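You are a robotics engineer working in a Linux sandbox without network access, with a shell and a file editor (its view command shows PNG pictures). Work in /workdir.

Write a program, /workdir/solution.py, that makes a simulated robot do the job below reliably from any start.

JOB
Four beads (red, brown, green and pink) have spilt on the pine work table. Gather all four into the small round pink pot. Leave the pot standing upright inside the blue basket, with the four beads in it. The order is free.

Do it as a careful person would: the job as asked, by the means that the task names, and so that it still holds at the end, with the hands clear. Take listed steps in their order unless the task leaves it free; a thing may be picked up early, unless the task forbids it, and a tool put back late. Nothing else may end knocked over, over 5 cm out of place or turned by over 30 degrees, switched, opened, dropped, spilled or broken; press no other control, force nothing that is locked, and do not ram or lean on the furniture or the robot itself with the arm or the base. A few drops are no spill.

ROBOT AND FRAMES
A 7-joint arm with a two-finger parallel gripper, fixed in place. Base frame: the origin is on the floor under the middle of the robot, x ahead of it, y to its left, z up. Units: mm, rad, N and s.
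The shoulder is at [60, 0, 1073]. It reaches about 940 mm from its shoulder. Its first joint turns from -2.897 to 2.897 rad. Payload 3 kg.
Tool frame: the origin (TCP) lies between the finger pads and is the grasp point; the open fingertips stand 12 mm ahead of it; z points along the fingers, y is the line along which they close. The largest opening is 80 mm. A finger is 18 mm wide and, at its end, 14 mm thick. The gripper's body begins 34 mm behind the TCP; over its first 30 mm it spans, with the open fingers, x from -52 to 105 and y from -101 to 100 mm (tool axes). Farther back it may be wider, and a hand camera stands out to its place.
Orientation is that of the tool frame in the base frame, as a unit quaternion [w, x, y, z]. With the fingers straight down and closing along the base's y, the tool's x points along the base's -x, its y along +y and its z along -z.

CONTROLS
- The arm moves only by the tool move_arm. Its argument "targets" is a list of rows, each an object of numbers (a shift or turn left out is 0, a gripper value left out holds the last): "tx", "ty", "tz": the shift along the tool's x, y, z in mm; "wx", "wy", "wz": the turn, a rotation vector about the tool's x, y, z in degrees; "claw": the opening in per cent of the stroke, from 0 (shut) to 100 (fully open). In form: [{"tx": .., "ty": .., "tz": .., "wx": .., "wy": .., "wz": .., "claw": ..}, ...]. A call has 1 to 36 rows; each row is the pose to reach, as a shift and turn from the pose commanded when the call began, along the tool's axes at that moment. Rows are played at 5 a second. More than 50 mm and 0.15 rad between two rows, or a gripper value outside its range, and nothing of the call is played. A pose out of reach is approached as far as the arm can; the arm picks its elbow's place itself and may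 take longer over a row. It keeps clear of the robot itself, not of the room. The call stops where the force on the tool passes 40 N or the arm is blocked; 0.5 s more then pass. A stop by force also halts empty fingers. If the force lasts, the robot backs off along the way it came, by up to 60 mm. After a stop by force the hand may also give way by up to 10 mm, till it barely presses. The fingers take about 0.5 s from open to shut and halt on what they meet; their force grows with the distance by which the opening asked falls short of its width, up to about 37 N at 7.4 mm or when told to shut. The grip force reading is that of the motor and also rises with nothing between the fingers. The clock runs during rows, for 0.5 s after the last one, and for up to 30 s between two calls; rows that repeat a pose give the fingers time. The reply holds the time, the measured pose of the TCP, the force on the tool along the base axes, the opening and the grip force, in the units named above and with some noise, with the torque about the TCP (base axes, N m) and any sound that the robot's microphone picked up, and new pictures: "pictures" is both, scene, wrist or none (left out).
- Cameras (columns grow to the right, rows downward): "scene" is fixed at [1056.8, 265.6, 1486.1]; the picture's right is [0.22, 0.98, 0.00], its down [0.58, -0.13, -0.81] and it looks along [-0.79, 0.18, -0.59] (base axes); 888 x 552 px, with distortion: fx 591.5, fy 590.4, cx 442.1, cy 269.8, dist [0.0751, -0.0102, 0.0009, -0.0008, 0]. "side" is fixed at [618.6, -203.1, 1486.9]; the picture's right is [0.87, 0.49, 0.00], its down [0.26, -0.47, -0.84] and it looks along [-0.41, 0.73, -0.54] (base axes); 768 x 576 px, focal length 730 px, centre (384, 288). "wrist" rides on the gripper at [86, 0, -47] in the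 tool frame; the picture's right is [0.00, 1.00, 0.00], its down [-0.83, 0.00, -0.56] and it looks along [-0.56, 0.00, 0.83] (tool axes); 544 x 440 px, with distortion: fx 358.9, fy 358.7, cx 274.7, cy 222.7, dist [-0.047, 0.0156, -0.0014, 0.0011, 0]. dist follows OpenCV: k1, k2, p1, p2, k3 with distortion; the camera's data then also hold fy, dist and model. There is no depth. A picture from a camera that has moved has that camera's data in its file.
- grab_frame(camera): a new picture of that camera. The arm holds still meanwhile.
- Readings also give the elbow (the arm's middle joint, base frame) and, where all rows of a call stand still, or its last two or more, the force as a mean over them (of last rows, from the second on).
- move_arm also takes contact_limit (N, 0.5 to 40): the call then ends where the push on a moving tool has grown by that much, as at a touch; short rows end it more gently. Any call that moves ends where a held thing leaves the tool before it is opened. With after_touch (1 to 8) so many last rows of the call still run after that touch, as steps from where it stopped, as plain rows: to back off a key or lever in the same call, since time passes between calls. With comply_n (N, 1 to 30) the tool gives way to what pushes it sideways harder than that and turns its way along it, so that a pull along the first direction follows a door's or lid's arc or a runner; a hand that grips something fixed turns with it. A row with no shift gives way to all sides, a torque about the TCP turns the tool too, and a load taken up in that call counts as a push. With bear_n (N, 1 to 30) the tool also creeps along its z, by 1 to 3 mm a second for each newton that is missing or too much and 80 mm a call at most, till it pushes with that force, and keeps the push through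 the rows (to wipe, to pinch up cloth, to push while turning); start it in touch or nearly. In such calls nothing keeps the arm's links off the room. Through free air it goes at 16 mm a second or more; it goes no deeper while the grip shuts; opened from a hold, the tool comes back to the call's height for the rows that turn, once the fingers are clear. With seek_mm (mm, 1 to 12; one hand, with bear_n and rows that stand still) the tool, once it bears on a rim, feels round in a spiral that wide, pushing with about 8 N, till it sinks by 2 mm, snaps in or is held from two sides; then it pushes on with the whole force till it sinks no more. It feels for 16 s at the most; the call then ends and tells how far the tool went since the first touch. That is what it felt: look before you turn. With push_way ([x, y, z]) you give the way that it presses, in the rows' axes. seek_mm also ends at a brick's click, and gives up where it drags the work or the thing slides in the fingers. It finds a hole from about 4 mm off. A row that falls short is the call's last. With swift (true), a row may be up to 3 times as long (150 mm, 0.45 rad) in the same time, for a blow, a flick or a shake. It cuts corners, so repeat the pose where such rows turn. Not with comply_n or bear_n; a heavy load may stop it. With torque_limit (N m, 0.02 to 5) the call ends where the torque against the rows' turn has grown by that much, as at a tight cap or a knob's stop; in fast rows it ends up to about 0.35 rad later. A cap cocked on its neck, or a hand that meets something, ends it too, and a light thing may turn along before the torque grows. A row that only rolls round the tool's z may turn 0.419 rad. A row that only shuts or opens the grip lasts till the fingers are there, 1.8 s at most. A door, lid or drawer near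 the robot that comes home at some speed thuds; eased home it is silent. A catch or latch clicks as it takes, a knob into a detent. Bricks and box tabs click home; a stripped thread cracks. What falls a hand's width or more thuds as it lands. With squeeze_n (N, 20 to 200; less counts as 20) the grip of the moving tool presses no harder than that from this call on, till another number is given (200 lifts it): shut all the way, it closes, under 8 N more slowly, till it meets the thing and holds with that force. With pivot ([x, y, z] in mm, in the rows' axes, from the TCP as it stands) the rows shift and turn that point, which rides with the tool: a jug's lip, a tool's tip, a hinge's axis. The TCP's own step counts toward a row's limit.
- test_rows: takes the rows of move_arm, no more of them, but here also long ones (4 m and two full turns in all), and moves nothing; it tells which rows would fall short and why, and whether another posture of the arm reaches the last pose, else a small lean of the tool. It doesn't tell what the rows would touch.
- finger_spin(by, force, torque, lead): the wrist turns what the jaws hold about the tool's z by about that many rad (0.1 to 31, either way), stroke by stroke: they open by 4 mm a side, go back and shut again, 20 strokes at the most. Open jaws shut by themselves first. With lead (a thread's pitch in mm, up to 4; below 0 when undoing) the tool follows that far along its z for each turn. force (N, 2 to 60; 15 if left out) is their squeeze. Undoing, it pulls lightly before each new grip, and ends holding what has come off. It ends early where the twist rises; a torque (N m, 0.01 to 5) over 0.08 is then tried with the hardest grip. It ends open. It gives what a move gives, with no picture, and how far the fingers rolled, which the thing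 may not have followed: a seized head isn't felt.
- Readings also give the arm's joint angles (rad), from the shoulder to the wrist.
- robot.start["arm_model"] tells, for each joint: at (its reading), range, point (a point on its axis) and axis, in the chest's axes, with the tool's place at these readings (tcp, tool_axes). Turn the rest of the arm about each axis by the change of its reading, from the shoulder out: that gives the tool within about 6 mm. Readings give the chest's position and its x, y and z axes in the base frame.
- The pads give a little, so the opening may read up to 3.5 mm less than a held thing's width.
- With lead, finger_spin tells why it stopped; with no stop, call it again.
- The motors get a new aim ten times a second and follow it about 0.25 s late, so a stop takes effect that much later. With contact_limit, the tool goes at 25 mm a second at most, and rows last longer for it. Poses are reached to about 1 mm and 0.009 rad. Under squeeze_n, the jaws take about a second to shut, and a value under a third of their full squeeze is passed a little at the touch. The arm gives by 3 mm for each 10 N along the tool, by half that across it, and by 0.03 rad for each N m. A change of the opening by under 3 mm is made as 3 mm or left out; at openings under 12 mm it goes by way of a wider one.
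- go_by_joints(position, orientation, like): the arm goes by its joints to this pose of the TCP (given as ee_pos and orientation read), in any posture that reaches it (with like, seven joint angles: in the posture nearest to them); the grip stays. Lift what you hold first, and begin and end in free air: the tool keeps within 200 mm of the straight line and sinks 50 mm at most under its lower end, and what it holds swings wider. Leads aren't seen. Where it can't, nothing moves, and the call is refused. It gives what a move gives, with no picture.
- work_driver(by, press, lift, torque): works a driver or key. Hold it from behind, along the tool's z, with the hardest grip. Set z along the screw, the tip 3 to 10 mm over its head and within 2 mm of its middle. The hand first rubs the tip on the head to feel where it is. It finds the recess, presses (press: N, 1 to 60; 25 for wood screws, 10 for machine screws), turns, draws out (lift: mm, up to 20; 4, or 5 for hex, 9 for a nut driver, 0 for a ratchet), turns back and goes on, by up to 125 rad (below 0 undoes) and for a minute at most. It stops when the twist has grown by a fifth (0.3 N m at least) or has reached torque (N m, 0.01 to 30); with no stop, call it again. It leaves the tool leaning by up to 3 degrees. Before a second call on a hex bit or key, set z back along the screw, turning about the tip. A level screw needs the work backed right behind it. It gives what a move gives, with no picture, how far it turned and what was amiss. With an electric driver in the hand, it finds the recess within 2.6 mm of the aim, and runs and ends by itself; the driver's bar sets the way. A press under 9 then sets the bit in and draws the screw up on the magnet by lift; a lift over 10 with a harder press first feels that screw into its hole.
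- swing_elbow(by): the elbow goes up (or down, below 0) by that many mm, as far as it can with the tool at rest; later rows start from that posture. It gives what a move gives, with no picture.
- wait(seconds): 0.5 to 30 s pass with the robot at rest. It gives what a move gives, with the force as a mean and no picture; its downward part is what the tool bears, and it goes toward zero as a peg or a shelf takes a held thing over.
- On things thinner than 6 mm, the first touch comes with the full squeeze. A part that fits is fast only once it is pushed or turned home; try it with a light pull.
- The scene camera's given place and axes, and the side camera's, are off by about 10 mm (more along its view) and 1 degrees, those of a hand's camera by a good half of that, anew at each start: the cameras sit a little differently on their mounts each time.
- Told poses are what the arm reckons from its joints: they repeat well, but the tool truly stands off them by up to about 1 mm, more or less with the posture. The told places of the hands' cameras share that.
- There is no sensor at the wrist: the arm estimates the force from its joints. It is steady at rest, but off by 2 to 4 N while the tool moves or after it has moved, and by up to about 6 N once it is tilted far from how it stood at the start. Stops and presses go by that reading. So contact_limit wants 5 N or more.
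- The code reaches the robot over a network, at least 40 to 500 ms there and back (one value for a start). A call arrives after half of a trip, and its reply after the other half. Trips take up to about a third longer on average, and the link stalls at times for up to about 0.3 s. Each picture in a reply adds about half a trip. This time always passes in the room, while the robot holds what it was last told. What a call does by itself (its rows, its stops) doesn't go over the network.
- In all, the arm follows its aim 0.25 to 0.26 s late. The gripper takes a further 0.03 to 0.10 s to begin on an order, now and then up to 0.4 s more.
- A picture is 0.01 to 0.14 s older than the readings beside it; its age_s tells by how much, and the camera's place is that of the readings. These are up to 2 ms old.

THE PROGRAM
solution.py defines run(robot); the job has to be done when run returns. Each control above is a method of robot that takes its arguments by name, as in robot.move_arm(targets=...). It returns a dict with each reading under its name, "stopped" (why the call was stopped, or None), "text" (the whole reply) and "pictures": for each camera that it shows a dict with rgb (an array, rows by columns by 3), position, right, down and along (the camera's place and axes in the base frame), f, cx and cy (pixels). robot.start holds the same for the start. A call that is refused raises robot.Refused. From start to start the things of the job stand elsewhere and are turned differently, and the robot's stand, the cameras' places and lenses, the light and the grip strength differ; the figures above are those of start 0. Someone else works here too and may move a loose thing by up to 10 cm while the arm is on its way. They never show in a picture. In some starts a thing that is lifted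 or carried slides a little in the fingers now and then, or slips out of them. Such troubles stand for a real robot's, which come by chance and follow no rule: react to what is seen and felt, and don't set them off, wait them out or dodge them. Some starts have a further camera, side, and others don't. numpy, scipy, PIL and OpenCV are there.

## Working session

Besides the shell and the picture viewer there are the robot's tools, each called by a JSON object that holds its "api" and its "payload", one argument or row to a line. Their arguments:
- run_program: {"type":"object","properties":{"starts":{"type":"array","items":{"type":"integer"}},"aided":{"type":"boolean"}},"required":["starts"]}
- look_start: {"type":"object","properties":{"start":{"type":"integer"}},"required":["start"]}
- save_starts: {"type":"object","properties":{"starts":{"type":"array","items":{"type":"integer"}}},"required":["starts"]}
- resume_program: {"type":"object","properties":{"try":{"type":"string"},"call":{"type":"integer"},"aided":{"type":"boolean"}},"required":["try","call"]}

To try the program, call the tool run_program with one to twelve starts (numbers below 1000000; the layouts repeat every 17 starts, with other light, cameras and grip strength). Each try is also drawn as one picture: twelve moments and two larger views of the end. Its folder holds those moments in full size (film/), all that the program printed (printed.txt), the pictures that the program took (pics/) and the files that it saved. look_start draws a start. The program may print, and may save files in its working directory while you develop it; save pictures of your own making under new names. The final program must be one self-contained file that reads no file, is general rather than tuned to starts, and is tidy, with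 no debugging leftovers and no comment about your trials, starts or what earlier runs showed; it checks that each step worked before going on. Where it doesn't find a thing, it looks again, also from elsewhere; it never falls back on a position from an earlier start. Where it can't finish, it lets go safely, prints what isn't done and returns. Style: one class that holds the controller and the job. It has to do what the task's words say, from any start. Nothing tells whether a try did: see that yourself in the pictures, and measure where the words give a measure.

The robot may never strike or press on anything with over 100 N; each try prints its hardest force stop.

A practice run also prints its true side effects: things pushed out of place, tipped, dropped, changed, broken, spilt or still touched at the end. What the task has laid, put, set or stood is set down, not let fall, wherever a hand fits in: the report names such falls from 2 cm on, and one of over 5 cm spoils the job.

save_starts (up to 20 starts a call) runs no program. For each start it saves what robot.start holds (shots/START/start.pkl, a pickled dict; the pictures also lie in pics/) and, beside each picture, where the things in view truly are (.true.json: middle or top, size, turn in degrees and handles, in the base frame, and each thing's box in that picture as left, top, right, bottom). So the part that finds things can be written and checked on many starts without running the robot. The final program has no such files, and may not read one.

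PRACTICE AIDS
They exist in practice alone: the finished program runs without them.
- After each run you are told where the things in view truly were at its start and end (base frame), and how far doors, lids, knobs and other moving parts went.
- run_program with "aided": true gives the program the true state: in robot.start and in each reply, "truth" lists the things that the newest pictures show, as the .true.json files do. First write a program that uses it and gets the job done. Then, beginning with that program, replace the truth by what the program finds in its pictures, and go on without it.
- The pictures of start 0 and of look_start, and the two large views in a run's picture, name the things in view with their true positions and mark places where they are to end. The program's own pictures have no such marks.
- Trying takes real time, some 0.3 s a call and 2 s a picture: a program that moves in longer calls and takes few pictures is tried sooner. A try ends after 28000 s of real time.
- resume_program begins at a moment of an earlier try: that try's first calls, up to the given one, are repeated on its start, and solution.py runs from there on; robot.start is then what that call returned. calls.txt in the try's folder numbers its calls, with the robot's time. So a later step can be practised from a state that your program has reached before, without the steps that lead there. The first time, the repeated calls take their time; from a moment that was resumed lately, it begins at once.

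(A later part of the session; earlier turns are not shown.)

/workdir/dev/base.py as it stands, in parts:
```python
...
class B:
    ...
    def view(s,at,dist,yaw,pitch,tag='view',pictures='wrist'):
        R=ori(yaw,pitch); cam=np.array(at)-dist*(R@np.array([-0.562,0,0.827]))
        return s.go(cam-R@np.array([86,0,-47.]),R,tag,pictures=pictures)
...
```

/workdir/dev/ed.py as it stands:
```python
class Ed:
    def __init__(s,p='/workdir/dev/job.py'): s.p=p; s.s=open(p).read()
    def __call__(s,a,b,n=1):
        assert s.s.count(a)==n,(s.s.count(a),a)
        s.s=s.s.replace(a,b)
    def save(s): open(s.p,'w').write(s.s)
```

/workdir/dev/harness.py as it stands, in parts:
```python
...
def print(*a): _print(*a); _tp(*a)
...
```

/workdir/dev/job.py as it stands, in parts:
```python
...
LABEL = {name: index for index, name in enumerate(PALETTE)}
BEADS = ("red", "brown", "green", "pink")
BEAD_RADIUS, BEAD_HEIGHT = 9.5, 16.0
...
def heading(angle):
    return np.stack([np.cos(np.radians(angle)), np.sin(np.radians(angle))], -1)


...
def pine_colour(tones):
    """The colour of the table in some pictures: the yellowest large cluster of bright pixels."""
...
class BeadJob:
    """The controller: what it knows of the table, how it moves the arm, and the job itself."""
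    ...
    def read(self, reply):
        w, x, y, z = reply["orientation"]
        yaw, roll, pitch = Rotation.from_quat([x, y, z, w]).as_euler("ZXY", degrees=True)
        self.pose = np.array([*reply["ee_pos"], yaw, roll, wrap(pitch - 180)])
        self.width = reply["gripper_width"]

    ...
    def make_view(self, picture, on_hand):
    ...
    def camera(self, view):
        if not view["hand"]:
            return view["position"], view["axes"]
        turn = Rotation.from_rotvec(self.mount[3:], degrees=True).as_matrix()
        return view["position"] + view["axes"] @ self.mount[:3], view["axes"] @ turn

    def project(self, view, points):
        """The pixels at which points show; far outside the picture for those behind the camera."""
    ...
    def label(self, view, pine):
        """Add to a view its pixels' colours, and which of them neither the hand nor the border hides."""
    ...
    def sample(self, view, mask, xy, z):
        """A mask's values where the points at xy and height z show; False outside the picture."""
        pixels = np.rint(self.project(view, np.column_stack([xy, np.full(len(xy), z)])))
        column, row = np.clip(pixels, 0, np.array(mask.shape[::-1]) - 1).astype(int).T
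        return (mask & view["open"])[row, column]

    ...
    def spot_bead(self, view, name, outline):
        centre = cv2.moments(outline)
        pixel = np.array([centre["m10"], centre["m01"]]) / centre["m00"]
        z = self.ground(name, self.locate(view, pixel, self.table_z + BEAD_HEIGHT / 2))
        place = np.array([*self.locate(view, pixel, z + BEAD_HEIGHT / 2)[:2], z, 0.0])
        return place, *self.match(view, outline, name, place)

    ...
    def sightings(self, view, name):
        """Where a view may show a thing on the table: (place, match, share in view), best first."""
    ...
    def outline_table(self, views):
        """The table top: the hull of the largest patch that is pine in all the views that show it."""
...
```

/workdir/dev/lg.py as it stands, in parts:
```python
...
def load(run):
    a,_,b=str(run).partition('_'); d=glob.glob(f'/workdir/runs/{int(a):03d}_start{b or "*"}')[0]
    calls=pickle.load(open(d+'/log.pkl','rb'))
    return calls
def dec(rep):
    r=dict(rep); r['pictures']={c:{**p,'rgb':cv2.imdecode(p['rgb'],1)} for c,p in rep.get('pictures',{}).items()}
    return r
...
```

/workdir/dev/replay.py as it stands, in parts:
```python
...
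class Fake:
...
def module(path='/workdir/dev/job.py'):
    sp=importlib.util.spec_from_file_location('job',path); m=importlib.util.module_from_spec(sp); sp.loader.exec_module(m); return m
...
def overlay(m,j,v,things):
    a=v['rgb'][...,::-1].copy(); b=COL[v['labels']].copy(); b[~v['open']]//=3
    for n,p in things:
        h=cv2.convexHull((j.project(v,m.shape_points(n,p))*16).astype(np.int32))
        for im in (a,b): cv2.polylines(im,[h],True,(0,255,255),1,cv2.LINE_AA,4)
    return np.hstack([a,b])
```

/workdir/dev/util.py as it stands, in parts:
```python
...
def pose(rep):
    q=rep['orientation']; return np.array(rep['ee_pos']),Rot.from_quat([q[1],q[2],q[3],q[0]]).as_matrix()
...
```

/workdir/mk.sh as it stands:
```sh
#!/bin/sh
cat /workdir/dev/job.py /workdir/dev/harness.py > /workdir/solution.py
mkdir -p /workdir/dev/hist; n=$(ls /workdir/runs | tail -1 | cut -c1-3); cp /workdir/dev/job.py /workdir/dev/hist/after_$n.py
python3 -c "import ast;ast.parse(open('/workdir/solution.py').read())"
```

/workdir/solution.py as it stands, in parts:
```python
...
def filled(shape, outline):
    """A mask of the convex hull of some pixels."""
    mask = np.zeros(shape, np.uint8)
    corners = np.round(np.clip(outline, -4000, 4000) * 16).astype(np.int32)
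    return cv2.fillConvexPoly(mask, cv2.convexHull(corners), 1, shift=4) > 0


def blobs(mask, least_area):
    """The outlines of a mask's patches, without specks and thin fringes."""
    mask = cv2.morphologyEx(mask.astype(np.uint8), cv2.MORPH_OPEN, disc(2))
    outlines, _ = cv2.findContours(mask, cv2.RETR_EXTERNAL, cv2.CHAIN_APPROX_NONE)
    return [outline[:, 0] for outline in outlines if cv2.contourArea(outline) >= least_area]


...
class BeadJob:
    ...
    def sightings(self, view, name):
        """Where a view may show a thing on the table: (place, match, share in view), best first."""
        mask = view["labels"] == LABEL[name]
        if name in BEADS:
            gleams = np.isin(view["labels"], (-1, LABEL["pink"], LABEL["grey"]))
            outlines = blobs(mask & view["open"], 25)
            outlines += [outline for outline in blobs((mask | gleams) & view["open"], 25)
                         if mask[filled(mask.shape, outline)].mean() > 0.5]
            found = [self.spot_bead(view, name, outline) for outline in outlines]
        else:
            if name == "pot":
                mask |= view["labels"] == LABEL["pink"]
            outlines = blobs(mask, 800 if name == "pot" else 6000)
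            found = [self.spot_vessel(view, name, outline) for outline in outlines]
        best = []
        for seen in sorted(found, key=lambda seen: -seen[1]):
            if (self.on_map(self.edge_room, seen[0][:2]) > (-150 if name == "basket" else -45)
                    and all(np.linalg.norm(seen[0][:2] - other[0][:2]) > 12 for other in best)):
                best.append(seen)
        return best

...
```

```bash
cd /workdir; cat dev/sab.py; grep -h SABOTAGE runs/016*/trace.txt; grep -v calibrate runs/016_start2/trace.txt | cut -c1-200; grep -n "^def run\|^KIND" runs/016_start2/solution.py
```

```text
# ---- sabotage (development only)
def _sabotage(kinds):
    queue = []; state = {'n': 0}
    def rows(self, poses, inner=BeadJob.rows):
        out = inner(self, poses)
        if state.get('armed'):
            k = state['armed'](self, poses)
            if k is not None:
                state['armed'] = queue.pop(0) if queue else None
                out = out[:k + 1] + [dict(out[k], claw=100 * (self.width + 12) / 80)] * 3 + [dict(out[k], claw=0)] * 3
                _tp('   SABOTAGE at', np.array(poses[k]))
        return out
    BeadJob.rows = rows
    def first(test):
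        def f(self, poses):
            for k, p in enumerate(poses):
                if test(self, p): return k
        return f
    def centre(self, p): return to_base(np.array(p), self.load).mean(0)
    for kind in kinds:
        if kind == 'pot_high':
            queue.append(first(lambda s, p: s.held == 'pot' and p[2] > s.table_z + 110))
        if kind == 'pot_low':
            queue.append(first(lambda s, p: s.held == 'pot' and np.linalg.norm(p[:2] - s.taken_at[:2]) > 40))
        if kind == 'pot_basket':
            queue.append(first(lambda s, p: s.held == 'pot' and rim_distance('basket', s.places['basket'], centre(s, p)[:2]) < -50))
        if kind == 'bead':
            queue.append(first(lambda s, p: s.held in BEADS and rim_distance('pot', s.places['pot'], centre(s, p)[:2]) < 12))
    state['armed'] = queue.pop(0)
_run = run
def run(robot):
    if NO_SIDE: robot.start['pictures'].pop('side')
    _sabotage(KIND); _run(robot)
   SABOTAGE at [246.6 445.6 831.4  -8.7  -0.    9.9]
   SABOTAGE at [182.9 678.7 846.1 143.5   5.   19.7]
   SABOTAGE at [395.7 333.2 836.1 150.    0.    8.8]
   SABOTAGE at [368.7 666.  840.7 208.8  -4.8  19.7]
   SABOTAGE at [762.9 340.3 820.8 203.    0.   11. ]
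   SABOTAGE at [334.8 758.5 850.8 192.4   5.2  20.1]
   SABOTAGE at [648.1 401.5 834.6  89.9   0.   10.5]
   SABOTAGE at [269.  674.2 849.2  11.6   4.9  20. ]
  [25] surveyed 9 [328.3 782.1 761.   36.1]
  [37 t=98.4] take red [690.1 413.2 776.1 149.7   0.2 -12.2] 17.1 [690.4 412.1 761.    0. ]
   SABOTAGE at [395.7 333.2 836.1 150.    0.    8.8]
  [44] let_go [356.9 313.  784.9 149.9  -0.2  12.2]
  [47] in pot [346.5 317.9 761.    0. ] {'red': array([17.1, -8.9])}
  [72 t=176.8] take brown [ 834.4  219.6  776.4 -169.6   -0.    12.3] 17.6 [833.7 219.8 761.    0. ]
  [79] let_go [336.6 312.4 785.   29.8  -0.3  12.2]
  [82] in pot [346.8 318.  761.    0. ] {'red': array([16.9, -9. ]), 'brown': array([-9.9, -5.5])}
  [91 t=214.7] take green [475.7 239.2 774.6  19.8  -0.3   0.1] 17.6 [476.5 239.2 761.    0. ]
  [97] let_go [346.1 332.5 794.7  90.1   0.2   6.2]
  [100] in pot [346.8 318.2 761.    0. ] {'red': array([17.3, -9.4]), 'brown': array([-10.2,  -6.5]), 'green': array([-0.7, 10.9])}
  [110 t=253.6] take pink [ 482.6  512.8  775.1 -170.1   -0.1   -0.2] 17.9 [482.6 512.7 761.    0. ]
  [117] let_go [353.9 313.8 797.4 -30.    0.2  24.1]
  [120] in pot [346.7 317.9 761.    0. ] {'red': array([ 24.9, -14.5]), 'brown': array([-10.3,  -6.3]), 'pink': array([10.4, -3.6]), 'green': array([-1. , 12.5])}
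  basket [328.1 782.  761.   36.8] -> [328.1 782.  761.   36.8]
  [126] in pot [346.4 318.  761.    0. ] {'red': array([ 24.8, -14.4]), 'brown': array([-10.3,  -6.4]), 'pink': array([10.8, -3. ]), 'green': array([-1.4, 12. ])}
  [133 t=306.1] take pot [349.4 276.9 790.6 179.7  -4.8  19.7] 4.2 [346.8 317.7 761.    0. ]
   SABOTAGE at [368.7 666.  840.7 208.8  -4.8  19.7]
  [140] let_go [ 327.7  782.5  793.7 -143.3   -4.8   19.4]
  [143] in pot [304.2 814.8 765.    0. ] {'red': array([28.7,  0.4]), 'brown': array([ -4.4, -11. ]), 'pink': array([9.1, 1.4]), 'green': array([-10.4,   7.7])}
  [144] let_go [ 273.6  792.1  901.9 -142.3    0.    30.3]
Done: the pot stands in the basket with all four beads.
cpu 40
1118:def run(robot):
1159:def run(robot):
1165:KIND=['bead','pot_basket']; NO_SIDE=True
1197:def run(robot):
```

```bash
cd /workdir; sed -i "s/        if state.get('armed'):/        if state.get('armed') and __import__('sys')._getframe(1).f_code.co_name == 'play':/" dev/sab.py; ./mk.sh; echo "KIND=['bead','pot_basket']; NO_SIDE=True" >> solution.py; cat dev/sab.py >> solution.py; grep calibrate runs/016_start2/trace.txt | tail -1; python3 dev/lg.py 16_2 47 68 | cut -c1-120
```

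```text
  calibrate 760.96 [-6.4  4.3 -5.5  0.3 -0.1  0.1] {'pot': array([346.3, 317.7]), 'red': array([690.4, 412.2]), 'brown': array([663.1, 708.5]), 'green': array([476.5, 238.6]), 'pink': array([482.1, 512.8])}
47 grab_frame taken
48 move_arm 19 {} 124.6 [629.5 679.7 901.1] [-140.3   -0.2   29.9] w 22.1 gf 0.0 F [-0.7 -1.2 -1. ] 
49 grab_frame taken
50 move_arm 8 {} 127.2 [ 628.4  674.9 1031.8] [-140.4   -0.2   30. ] w 22.1 gf 0.1 F [ 0.4 -0.1  0.1] 
51 grab_frame taken
52 move_arm 20 {} 132.3 [ 551.8  379.6 1043.3] [141.3  -0.1  22.1] w 22.1 gf 0.0 F [-0.1 -0.3 -0.3] 
53 move_arm 19 {} 136.8 [ 408.8  176.1 1051.7] [72.1 -0.2 15.1] w 22.1 gf 0.1 F [-1.7  1.4 -0.8] 
54 grab_frame taken
55 move_arm 14 {} 140.7 [ 333.4  287.2 1052.4] [133.2  -0.   25.4] w 22.1 gf 0.1 F [-0.6 -0.8 -0.4] 
56 move_arm 14 {} 144.1 [ 231.7  362.2 1053.4] [-171.1   -0.1   35. ] w 22.1 gf 0.0 F [-0.8 -1.  -0.6] 
57 grab_frame taken
58 move_arm 16 {} 148.3 [ 375.2  705.5 1096.5] [176.7  -0.1  25.1] w 22.1 gf 0.1 F [-0.5 -1.1 -0.2] 
59 grab_frame taken
60 move_arm 15 {} 152.5 [ 472.2  584.8 1087.9] [108.1   0.2  16.2] w 22.1 gf 0.1 F [-0.8  0.3 -0.3] 
61 move_arm 15 {} 156.1 [ 532.5  464.9 1080.2] [44.5  0.   7.9] w 22.1 gf 0.1 F [-0.8 -0.1 -1. ] 
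62 grab_frame taken
63 move_arm 21 {} 161.4 [709.9 431.6 991.5] [122.9  -0.   19.5] w 22.1 gf 0.0 F [-1.6  0.7 -0.2] 
64 move_arm 20 {} 166.0 [873.  358.5 902.8] [-166.6    0.4   30.2] w 22.1 gf 0.0 F [-0.6 -1.7  0. ] 
65 grab_frame taken
66 test_rows every row is in reach
67 move_arm 3 {} 168.1 [872.9 358.6 902.6] [-166.6    0.4   30.2] w 30.2 gf 0.1 F [-0.6 -1.8  0.1] 
68 move_arm 10 {} 170.7 [834.5 219.9 818.3] [-170.1   -0.    11.9] w 30.2 gf 0.1 F [-0.3  0.7 -0.5] 
```

View /workdir/pics/sheet.png

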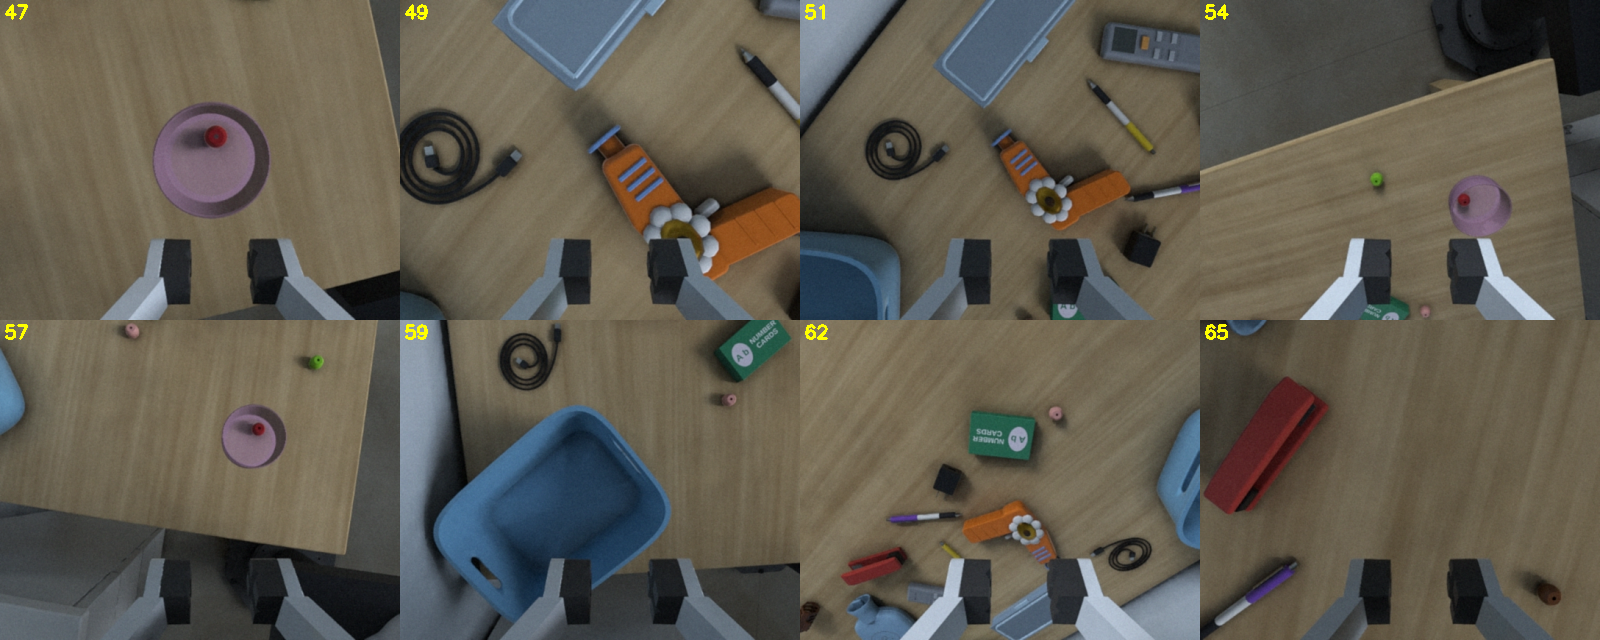

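```bash
cd /workdir; cat > dev/stats.py <<'E'
import sys,re,glob,pickle; sys.path.insert(0,'/workdir/dev')
from replay import *
from multiprocessing import Pool
def nums(s): return np.array([float(x) for x in re.findall(r'-?\d+\.?\d*',s)])
def setup(d):
    m=module(); calls=pickle.load(open(d+'/log.pkl','rb')); tr=open(d+'/trace.txt').read().split('\n')
    cal=[l for l in tr if 'calibrate' in l][-1]; j=m.BeadJob(Fake(calls,0))
    v=nums(cal.split('{')[0]); j.table_z=v[0]; j.mount=v[1:7]
    n=int(re.search(r'\[(\d+)\] surveyed','\n'.join(tr)).group(1))
    views={}
    for i,c in enumerate(calls):
        if 'ee_pos' in c[2]: j.read(c[2])
        if c[0]=='grab_frame' and 'wrist' in c[2]['pictures']:
            p=dec(c[2])['pictures']['wrist']; views[i]=j.make_view(p,True); views[i]['rgb']=p['rgb']; views[i]['z']=j.pose[2]; views[i]['w']=j.width
    j.pine=m.pine_colour([v['tone'] for i,v in views.items() if i<=n])
    for v in views.values(): j.label(v,j.pine)
    j.outline_table([v for i,v in views.items() if i<=n])
    return m,j,calls,tr,views,n
def one(d):
    try: m,j,calls,tr,views,n=setup(d)
    except Exception as e: return []
    takes={b:[] for b in m.BEADS}
    for l in tr:
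        g=re.search(r'\] take (\w+) \[(.*?)\]',l)
        if g and g.group(1) in takes: takes[g.group(1)].append(nums(g.group(2))[:2])
    pots=[nums(l.split('in pot')[1].split('{')[0])[:2] for l in tr if ' in pot [' in l]
    out=[]
    for i,v in views.items():
        for b in m.BEADS:
            for place,match,share in j.sightings(v,b):
                if match<0.55 or share<0.9 or (pots and min(np.linalg.norm(place[:2]-p) for p in pots)<50): continue
                true=min([np.linalg.norm(place[:2]-t) for t in takes[b]] or [999])<15
                px=j.project(v,place[:3]+(0,0,8)); dist=np.linalg.norm(j.camera(v)[0]-place[:3])
                x,y=np.clip(np.rint(px).astype(int),30,(513,409)); 
                out.append(dict(d=d[5:],i=i,b=b,true=true,match=match,dist=dist,place=place,crop=v['rgb'][y-30:y+30,x-30:x+30].copy(),survey=i<=n))
    return out
if __name__=='__main__':
    ds=sorted(glob.glob('runs/01[2-9]*')+glob.glob('runs/02*'))
    with Pool(4) as p: res=sum(p.map(one,ds),[])
    pickle.dump(res,open('dev/stats.pkl','wb')); print(len(res))
E
nproc; time python3 dev/stats.py; python3 - <<'E'
import pickle,numpy as np,cv2
r=pickle.load(open('/workdir/dev/stats.pkl','rb'))
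for b in ('red','brown','green','pink'):
    for lo,hi in ((0,180),(180,290),(290,2000)):
        t=np.array([x['match'] for x in r if x['b']==b and x['true'] and lo<=x['dist']<hi]); f=np.array([x['match'] for x in r if x['b']==b and not x['true'] and lo<=x['dist']<hi])
        print(b,lo,len(t),np.percentile(t,(0,2,10,50)).round(2),'other',len(f),np.sort(f)[::-1][:8].round(2))
f=sorted([x for x in r if not x['true'] and x['match']>0.6],key=lambda x:(x['b'],x['d'],-x['match']))
ims=[]
for x in f[:200]:
    im=cv2.resize(x['crop'][...,::-1],(90,90)); cv2.putText(im,'%s %.2f'%(x['b'][:2],x['match']),(1,11),0,0.4,(0,255,255)); cv2.putText(im,'%s %d'%(x['d'].replace('start','')[1:],x['dist']),(1,86),0,0.35,(0,255,255)); ims.append(im)
while len(ims)%18: ims.append(ims[0]*0)
cv2.imwrite('/workdir/pics/false.png',np.vstack([np.hstack(ims[i:i+18]) for i in range(0,len(ims),18)])); print(len(f))
E
```

```text
2
1101
red 0 34 [0.89 0.89 0.9  0.92] other 0 []
red 180 41 [0.72 0.75 0.84 0.87] other 6 [0.92 0.91 0.9  0.89 0.88 0.85]
red 290 135 [0.61 0.66 0.72 0.89] other 23 [0.94 0.93 0.93 0.93 0.92 0.92 0.92 0.92]
brown 0 38 [0.86 0.89 0.91 0.93] other 6 [0.94 0.93 0.66 0.65 0.61 0.6 ]
brown 180 57 [0.79 0.82 0.86 0.89] other 10 [0.9  0.89 0.88 0.86 0.75 0.67 0.64 0.64]
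brown 290 141 [0.65 0.72 0.79 0.84] other 59 [0.87 0.86 0.86 0.84 0.84 0.84 0.83 0.82]
green 0 37 [0.86 0.87 0.89 0.93] other 7 [0.92 0.91 0.72 0.6  0.6  0.57 0.55]
green 180 70 [0.81 0.82 0.83 0.86] other 15 [0.87 0.87 0.86 0.86 0.85 0.85 0.85 0.82]
green 290 118 [0.68 0.75 0.76 0.81] other 25 [0.84 0.84 0.84 0.83 0.82 0.82 0.82 0.82]
pink 0 34 [0.9  0.9  0.91 0.93] other 7 [0.8  0.73 0.72 0.68 0.61 0.56 0.56]
pink 180 65 [0.82 0.83 0.89 0.95] other 15 [0.96 0.95 0.95 0.87 0.71 0.67 0.66 0.65]
pink 290 134 [0.72 0.8  0.88 0.93] other 24 [0.98 0.96 0.96 0.94 0.92 0.91 0.89 0.67]
164
real	2m4.943s
user	3m51.923s
sys	0m8.251s
```

View /workdir/pics/false.png

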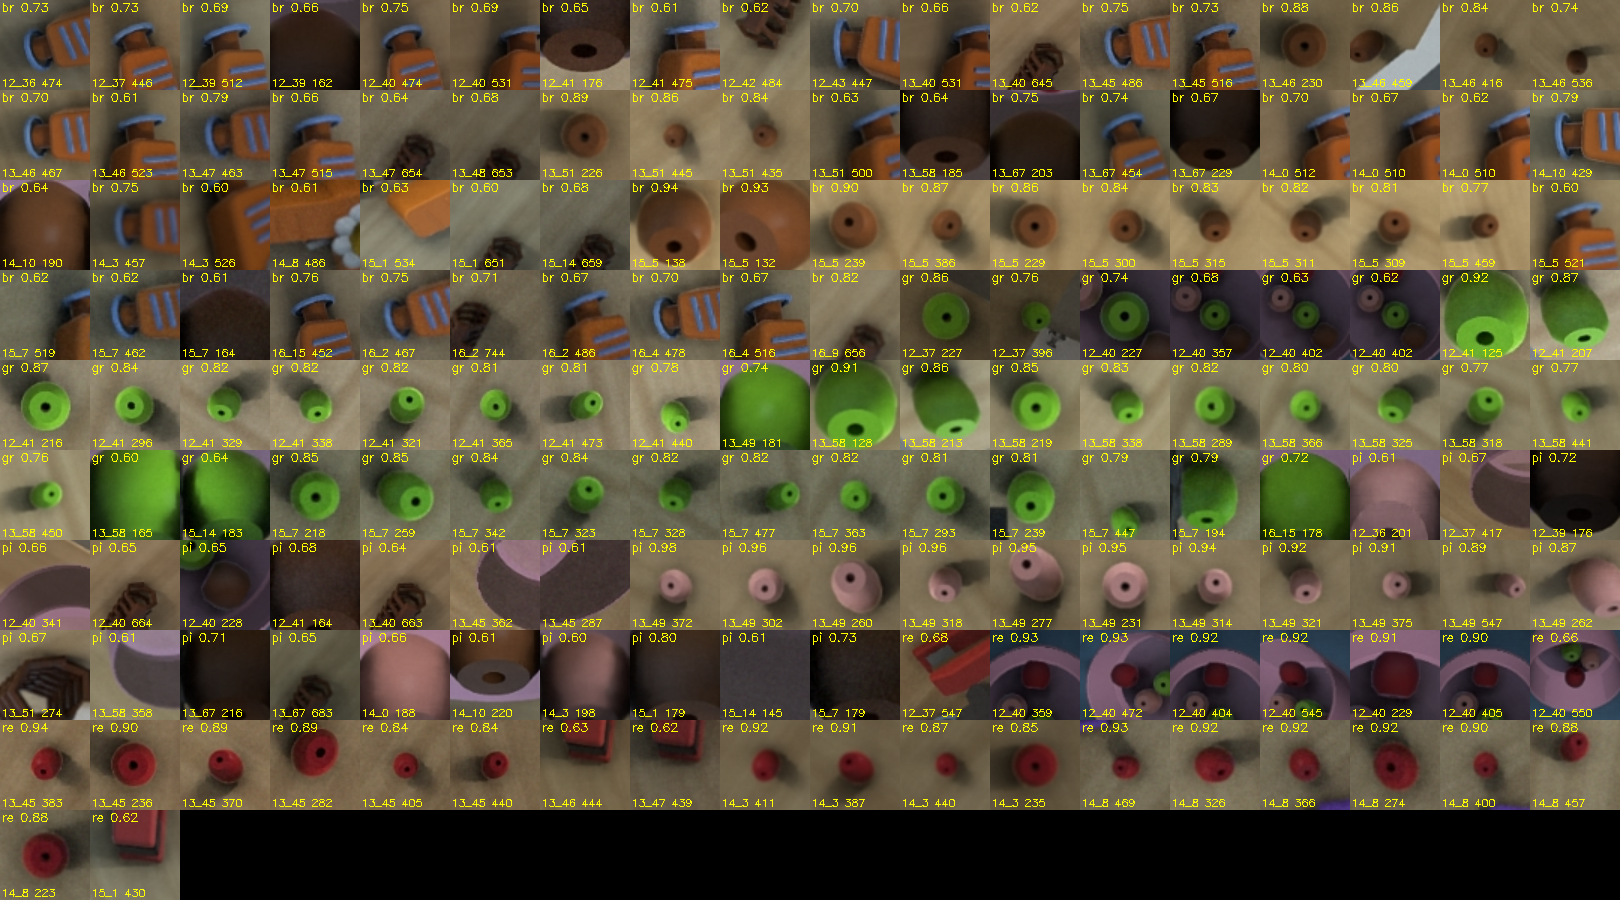

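```bash
cd /workdir; python3 - <<'E'
import sys; sys.path.insert(0,'dev')
from ed import Ed
rep=Ed()
rep('''    def spot_bead(self, view, name, outline):
        centre''','''    def spot_bead(self, view, name, outline):
        """Take a patch for a bead; it matches worse the more other things crowd round it."""
        centre''')
rep('''        return place, *self.match(view, outline, name, place)

    def spot_vessel''','''        match, share = self.match(view, outline, name, place)
        others = ~np.isin(view["labels"], (LABEL["pine"], LABEL["pot"], LABEL["basket"]))
        ring = place[:2] + 1.8 * BEAD_RADIUS * heading(np.arange(0, 360, 15))
        crowd = self.sample(view, others, ring, z + BEAD_HEIGHT / 2).mean()
        return place, match - 0.4 * max(crowd - 0.2, 0), share

    def spot_vessel''')
rep('''            if match >= least_match + 0.1 * far and share >= least_share:
''','''            close = name in BEADS and np.linalg.norm(place[:3] - view["position"]) < 170
            if match >= least_match + 0.1 * (far or close) and share >= least_share:
''')
rep.save()
E
time python3 dev/stats.py; cat > dev/stats2.py <<'E'
import pickle,numpy as np,cv2
r=pickle.load(open('/workdir/dev/stats.pkl','rb'))
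for b in ('red','brown','green','pink'):
    for lo,hi in ((0,180),(180,290),(290,2000)):
        t=np.array([x['match'] for x in r if x['b']==b and x['true'] and lo<=x['dist']<hi]); f=np.array([x['match'] for x in r if x['b']==b and not x['true'] and lo<=x['dist']<hi])
        print(b,lo,len(t),np.percentile(t,(0,2,10,50)).round(2),'other',len(f))
f=sorted([x for x in r if not x['true'] and 0.6<x['match']<0.83 and x['dist']>240 and x['b']!='green'],key=lambda x:(x['b'],x['d'],-x['match']))+sorted([x for x in r if x['true']],key=lambda x:x['match'])[:36]
ims=[]
for x in f[:200]:
    im=cv2.resize(x['crop'][...,::-1],(90,90)); cv2.putText(im,'%s %.2f'%(x['b'][:2],x['match']),(1,11),0,0.4,(0,255,255) if not x['true'] else (255,255,255)); cv2.putText(im,'%s %d'%(x['d'].replace('start','')[1:],x['dist']),(1,86),0,0.35,(0,255,255)); ims.append(im)
while len(ims)%18: ims.append(ims[0]*0)
cv2.imwrite('/workdir/pics/false.png',np.vstack([np.hstack(ims[i:i+18]) for i in range(0,len(ims),18)])); print(len(f))
E
python3 dev/stats2.py
```

```text
1026
red 0 34 [0.89 0.89 0.9  0.92] other 0
red 180 41 [0.68 0.72 0.84 0.87] other 6
red 290 131 [0.59 0.61 0.7  0.89] other 20
brown 0 38 [0.86 0.86 0.91 0.93] other 6
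brown 180 57 [0.79 0.82 0.86 0.89] other 8
brown 290 141 [0.65 0.72 0.79 0.84] other 17
green 0 37 [0.81 0.84 0.87 0.93] other 3
green 180 70 [0.81 0.82 0.83 0.86] other 13
green 290 118 [0.68 0.74 0.76 0.81] other 24
pink 0 34 [0.9  0.9  0.91 0.93] other 5
pink 180 65 [0.8  0.81 0.84 0.95] other 11
pink 290 134 [0.66 0.73 0.82 0.93] other 13
46
real	1m58.516s
user	3m42.819s
sys	0m6.938s
```

View /workdir/pics/false.png

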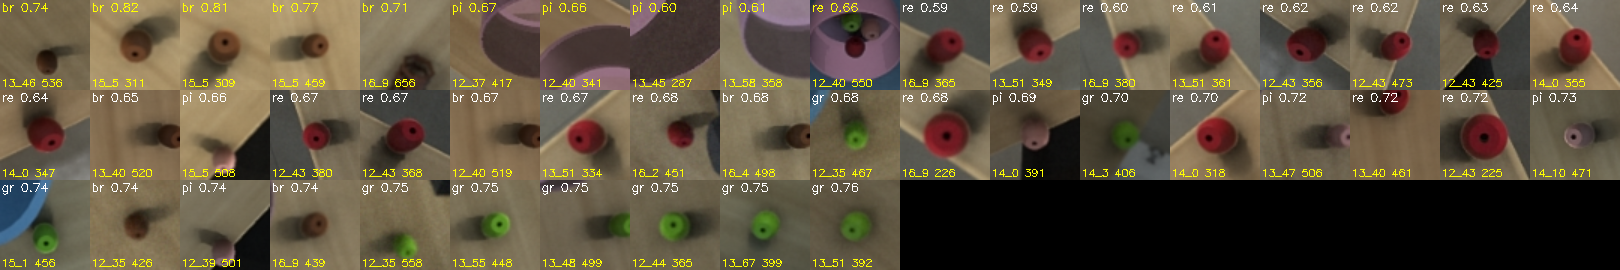

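```bash
cd /workdir; python3 - <<'E'
import sys; sys.path.insert(0,'dev')
from ed import Ed
rep=Ed()
rep('''        others = ~np.isin(view["labels"], (LABEL["pine"], LABEL["pot"], LABEL["basket"]))
''','''        others = np.isin(view["labels"], [LABEL[colour] for colour in ("orange", "ochre", "pale blue", *BEADS)])
''')
rep.save()
E
python3 dev/stats.py;  python3 dev/stats2.py; cat > dev/t2.py <<'E'
import sys; sys.path.insert(0,'/workdir/dev')
from stats import *
m,j,calls,tr,views,n=setup('runs/016_start9')
ims=[]
for i,v in views.items():
    for p,ma,sh in j.sightings(v,'red')[:1]:
        d=np.linalg.norm(v['position']-p[:3])
        if d<290 and i<45:
            o=overlay(m,j,v,[('red',p)]); x,y=j.project(v,p[:3]+(0,0,8)).astype(int); print(i,ma,d)
            ims.append(cv2.resize(np.hstack([o[y-50:y+50,x-50:x+50],o[y-50:y+50,544+x-50:544+x+50]]),None,fx=3,fy=3))
cv2.imwrite('pics/o.png',np.hstack(ims))
E
python3 dev/t2.py
```

```text
1052
red 0 34 [0.89 0.89 0.9  0.92] other 0
red 180 41 [0.72 0.75 0.84 0.87] other 6
red 290 135 [0.61 0.66 0.72 0.89] other 22
brown 0 38 [0.86 0.86 0.91 0.93] other 6
brown 180 57 [0.79 0.82 0.86 0.89] other 8
brown 290 141 [0.65 0.72 0.79 0.84] other 34
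green 0 37 [0.86 0.87 0.89 0.93] other 3
green 180 70 [0.81 0.82 0.83 0.86] other 13
green 290 118 [0.68 0.75 0.76 0.81] other 25
pink 0 34 [0.9  0.9  0.91 0.93] other 5
pink 180 65 [0.82 0.82 0.89 0.95] other 11
pink 290 134 [0.72 0.79 0.88 0.93] other 15
59
29 0.7216624685138538 226.38413004754915
34 0.9208782104391052 133.92995972665125
40 0.7008177008177008 171.2807827756234
```

View /workdir/pics/o.png

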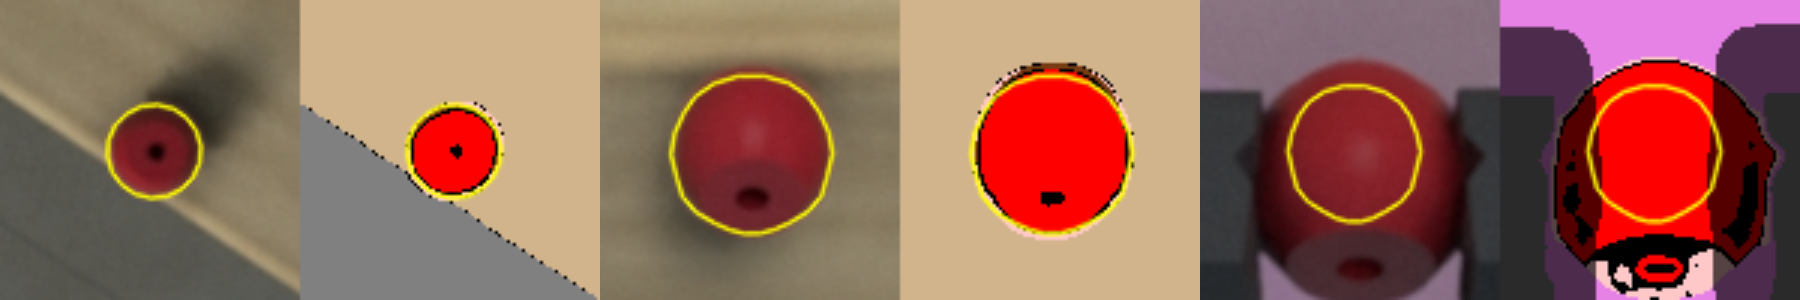

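```bash
cd /workdir; python3 - <<'E'
import sys; sys.path.insert(0,'dev')
from ed import Ed
rep=Ed()
rep('''            gleams = np.isin(view["labels"], (-1, LABEL["pink"], LABEL["grey"]))
            outlines = blobs(mask & view["open"], 25)
            outlines += [outline for outline in blobs((mask | gleams) & view["open"], 25)
                         if mask[filled(mask.shape, outline)].mean() > 0.5]
''','''            fringe = np.isin(view["labels"], (-1, LABEL["pink"]))
            gleam = fringe | (view["labels"] == LABEL["grey"])
            outlines = [outline for patches in (mask, mask | fringe, mask | gleam)
                        for outline in blobs(patches & view["open"], 25)
                        if mask[filled(mask.shape, outline)].mean() > 0.5]
''')
rep.save()
E
python3 dev/t2.py; ./mk.sh; echo "KIND=['bead','pot_basket']; NO_SIDE=True" >> solution.py; cat dev/sab.py >> solution.py
```

```text
29 0.9074074074074074 226.43075318443633
34 0.9208782104391052 133.92995972665125
40 0.7008177008177008 171.2807827756234
```

{"api": "run_program", "payload": {
  "starts": [6,11,12,16]
}}

```text
start 6: the program ran to its end; ended at 423 s after 193 calls; force stops 0; side effects: bead pot was dropped, not set down; bead pot was let fall 11 cm into its place; picture: runs/017_start6/film.png
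truly, at the start (base frame, mm): big bead middle [672.0, 459.0, 768.0], turned 40.0 degrees; bead pot middle [562.0, 372.0, 780.0], turned 133.0 degrees; big bead middle [359.0, 362.0, 768.0], turned -4.0 degrees; big bead middle [327.0, 499.0, 768.0], turned -66.0 degrees; big bead middle [458.0, 493.0, 768.0], turned 85.0 degrees; blue basket top [180.0, 899.0, 764.0], turned -32.0 degrees; card box middle [410.0, 630.0, 770.0], turned -52.0 degrees
truly, at the end (base frame, mm): big bead middle [174.0, 853.0, 777.0], turned 156.0 degrees; bead pot middle [200.0, 848.0, 784.0], turned -169.0 degrees; big bead middle [192.0, 867.0, 777.0], turned 14.0 degrees; big bead middle [212.0, 822.0, 777.0], turned -20.0 degrees; big bead middle [183.0, 838.0, 776.0], turned -125.0 degrees; blue basket top [183.0, 895.0, 764.0], turned -32.0 degrees; plastic basket middle [183.0, 895.0, 812.0], turned -32.0 degrees; small cable plug middle [407.0, 974.0, 763.0], turned 50.0 degrees; charging cable middle [408.0, 967.0, 762.0]; large cable plug middle [447.0, 917.0, 763.0], turned -5.0 degrees; card box middle [410.0, 630.0, 770.0], turned -52.0 degrees; cleaning bowl middle [-170.0, 952.0, 891.0], turned -90.0 degrees; bubble blower toy middle [531.0, 783.0, 776.0], turned 80.0 degrees; orange toy trigger middle [525.0, 763.0, 775.0], slid to -0.0 (shut 0.0, open 5.0)
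truly, parts that move: orange toy trigger slides from 0 (shut) to 5 (open) mm: -0 at the start, -0 to -0 on the way, -0 at the end; red stapler arm turns from 0 (shut) to 6 (open) degrees: -0 at the start, -0 to -0 on the way, -0 at the end; grey remote mode button slides from 0 (shut) to 2 (open) mm: -0 at the start, -0 to -0 on the way, -0 at the end; grey remote swing button slides from 0 (shut) to 2 (open) mm: -0 at the start, -0 to -0 on the way, -0 at the end
Setback: the red bead slipped out of the fingers.
Setback: the pot slipped out of the fingers.
Setback: the arm did not get to where it was sent.
Done: the pot stands in the basket with all four beads.

start 11: the program ran to its end; ended at 354 s after 168 calls; force stops 0; side effects: bead pot was dropped, not set down; bead pot was let fall 11 cm into its place; picture: runs/017_start11/film.png
truly, at the start (base frame, mm): big bead middle [656.0, 418.0, 768.0], turned -110.0 degrees; bead pot middle [519.0, 376.0, 780.0], turned -24.0 degrees; big bead middle [489.0, 502.0, 768.0], turned -171.0 degrees; big bead middle [316.0, 347.0, 768.0], turned -162.0 degrees; big bead middle [331.0, 486.0, 768.0], turned -2.0 degrees; blue basket top [297.0, 828.0, 764.0], turned 144.0 degrees; sponge middle [-270.0, 707.0, 866.0]; cleaning bowl middle [-70.0, 902.0, 891.0], turned -90.0 degrees
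truly, at the end (base frame, mm): big bead middle [295.0, 786.0, 777.0], turned 78.0 degrees; bead pot middle [304.0, 772.0, 784.0], turned -47.0 degrees; big bead middle [285.0, 764.0, 776.0], turned 151.0 degrees; big bead middle [330.0, 779.0, 777.0], turned -55.0 degrees; big bead middle [310.0, 776.0, 776.0], turned -51.0 degrees; blue basket top [299.0, 824.0, 764.0], turned 144.0 degrees; plastic basket middle [299.0, 824.0, 812.0], turned 144.0 degrees; small cable plug middle [507.0, 924.0, 763.0], turned 50.0 degrees; card box middle [510.0, 580.0, 770.0], turned -52.0 degrees; charging cable middle [508.0, 917.0, 762.0]; large cable plug middle [547.0, 867.0, 763.0], turned -5.0 degrees; cleaning bowl middle [-70.0, 902.0, 891.0], turned -90.0 degrees; bubble blower toy middle [631.0, 733.0, 776.0], turned 80.0 degrees; orange toy trigger middle [625.0, 713.0, 775.0], slid to -0.0 (shut 0.0, open 5.0)
truly, parts that move: orange toy trigger slides from 0 (shut) to 5 (open) mm: -0 at the start, -0 to -0 on the way, -0 at the end; red stapler arm turns from 0 (shut) to 6 (open) degrees: -0 at the start, -0 to -0 on the way, -0 at the end; grey remote mode button slides from 0 (shut) to 2 (open) mm: -0 at the start, -0 to -0 on the way, -0 at the end; grey remote swing button slides from 0 (shut) to 2 (open) mm: -0 at the start, -0 to -0 on the way, -0 at the end
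Setback: the red bead slipped out of the fingers.
Setback: the pot slipped out of the fingers.
Done: the pot stands in the basket with all four beads.

start 12: the program ran to its end; ended at 405 s after 174 calls; force stops 0; side effects: bead pot was dropped, not set down; bead pot was let fall 10 cm into its place; picture: runs/017_start12/film.png
truly, at the start (base frame, mm): big bead middle [408.0, 466.0, 768.0], turned 12.0 degrees; bead pot middle [512.0, 435.0, 780.0], turned -4.0 degrees; big bead middle [742.0, 344.0, 768.0], turned 149.0 degrees; big bead middle [175.0, 493.0, 768.0], turned -76.0 degrees; big bead middle [227.0, 458.0, 768.0], turned 46.0 degrees; blue basket top [217.0, 893.0, 764.0], turned 179.0 degrees; card box middle [460.0, 580.0, 770.0], turned -52.0 degrees
truly, at the end (base frame, mm): big bead middle [240.0, 901.0, 777.0], turned -129.0 degrees; bead pot middle [261.0, 906.0, 784.0], turned 71.0 degrees; big bead middle [265.0, 920.0, 776.0], turned -127.0 degrees; big bead middle [273.0, 881.0, 777.0], turned -160.0 degrees; big bead middle [276.0, 902.0, 776.0], turned 150.0 degrees; blue basket top [221.0, 892.0, 764.0], turned 176.0 degrees; plastic basket middle [221.0, 892.0, 812.0], turned 176.0 degrees; small cable plug middle [457.0, 924.0, 763.0], turned 50.0 degrees; charging cable middle [458.0, 917.0, 762.0]; large cable plug middle [497.0, 867.0, 763.0], turned -5.0 degrees; cleaning bowl middle [-120.0, 902.0, 891.0], turned -90.0 degrees; bubble blower toy middle [581.0, 733.0, 776.0], turned 80.0 degrees; card box middle [460.0, 580.0, 770.0], turned -52.0 degrees; orange toy trigger middle [575.0, 713.0, 775.0], slid to -0.0 (shut 0.0, open 5.0)
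truly, parts that move: orange toy trigger slides from 0 (shut) to 5 (open) mm: -0 at the start, -0 to -0 on the way, -0 at the end; red stapler arm turns from 0 (shut) to 6 (open) degrees: -0 at the start, -0 to -0 on the way, -0 at the end; grey remote mode button slides from 0 (shut) to 2 (open) mm: -0 at the start, -0 to -0 on the way, -0 at the end; grey remote swing button slides from 0 (shut) to 2 (open) mm: -0 at the start, -0 to -0 on the way, -0 at the end; grey remote timer button slides from 0 (shut) to 2 (open) mm: -0 at the start, -0 to -0 on the way, -0 at the end
Setback: the red bead slipped out of the fingers.
Setback: the pot slipped out of the fingers.
Done: the pot stands in the basket with all four beads.

start 16: the program ran to its end; ended at 331 s after 150 calls; force stops 0; side effects: bead pot was dropped, not set down; bead pot was let fall 12 cm into its place; picture: runs/017_start16/film.png
truly, at the start (base frame, mm): big bead middle [751.0, 469.0, 768.0], turned -155.0 degrees; bead pot middle [422.0, 442.0, 780.0], turned -48.0 degrees; big bead middle [518.0, 306.0, 768.0], turned 8.0 degrees; big bead middle [262.0, 481.0, 768.0], turned 8.0 degrees; big bead middle [235.0, 323.0, 768.0], turned -144.0 degrees; blue basket top [247.0, 675.0, 764.0], turned 7.0 degrees; plastic basket middle [247.0, 675.0, 812.0], turned 7.0 degrees
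truly, at the end (base frame, mm): big bead middle [305.0, 680.0, 777.0], turned -6.0 degrees; bead pot middle [288.0, 670.0, 784.0], turned 17.0 degrees; big bead middle [286.0, 687.0, 776.0], turned 106.0 degrees; big bead middle [299.0, 656.0, 776.0], turned 33.0 degrees; big bead middle [272.0, 670.0, 776.0], turned -24.0 degrees; blue basket top [247.0, 675.0, 764.0], turned 7.0 degrees; plastic basket middle [247.0, 675.0, 812.0], turned 7.0 degrees; card box middle [460.0, 580.0, 770.0], turned -52.0 degrees; bubble blower toy middle [581.0, 733.0, 776.0], turned 80.0 degrees; black charger middle [578.0, 573.0, 771.0], turned -70.0 degrees; large cable plug middle [497.0, 867.0, 763.0], turned -5.0 degrees; charging cable middle [458.0, 917.0, 762.0]; small cable plug middle [457.0, 924.0, 763.0], turned 50.0 degrees
truly, parts that move: orange toy trigger slides from 0 (shut) to 5 (open) mm: -0 at the start, -0 to -0 on the way, -0 at the end; red stapler arm turns from 0 (shut) to 6 (open) degrees: -0 at the start, -0 to -0 on the way, -0 at the end; grey remote power button slides from 0 (shut) to 2 (open) mm: -0 at the start, -0 to -0 on the way, -0 at the end; grey remote swing button slides from 0 (shut) to 2 (open) mm: -0 at the start, -0 to -0 on the way, -0 at the end; grey remote mode button slides from 0 (shut) to 2 (open) mm: -0 at the start, -0 to -0 on the way, -0 at the end
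Setback: the red bead slipped out of the fingers.
Setback: the red bead is not under the hand.
Setback: the pot slipped out of the fingers.
Done: the pot stands in the basket with all four beads.
```

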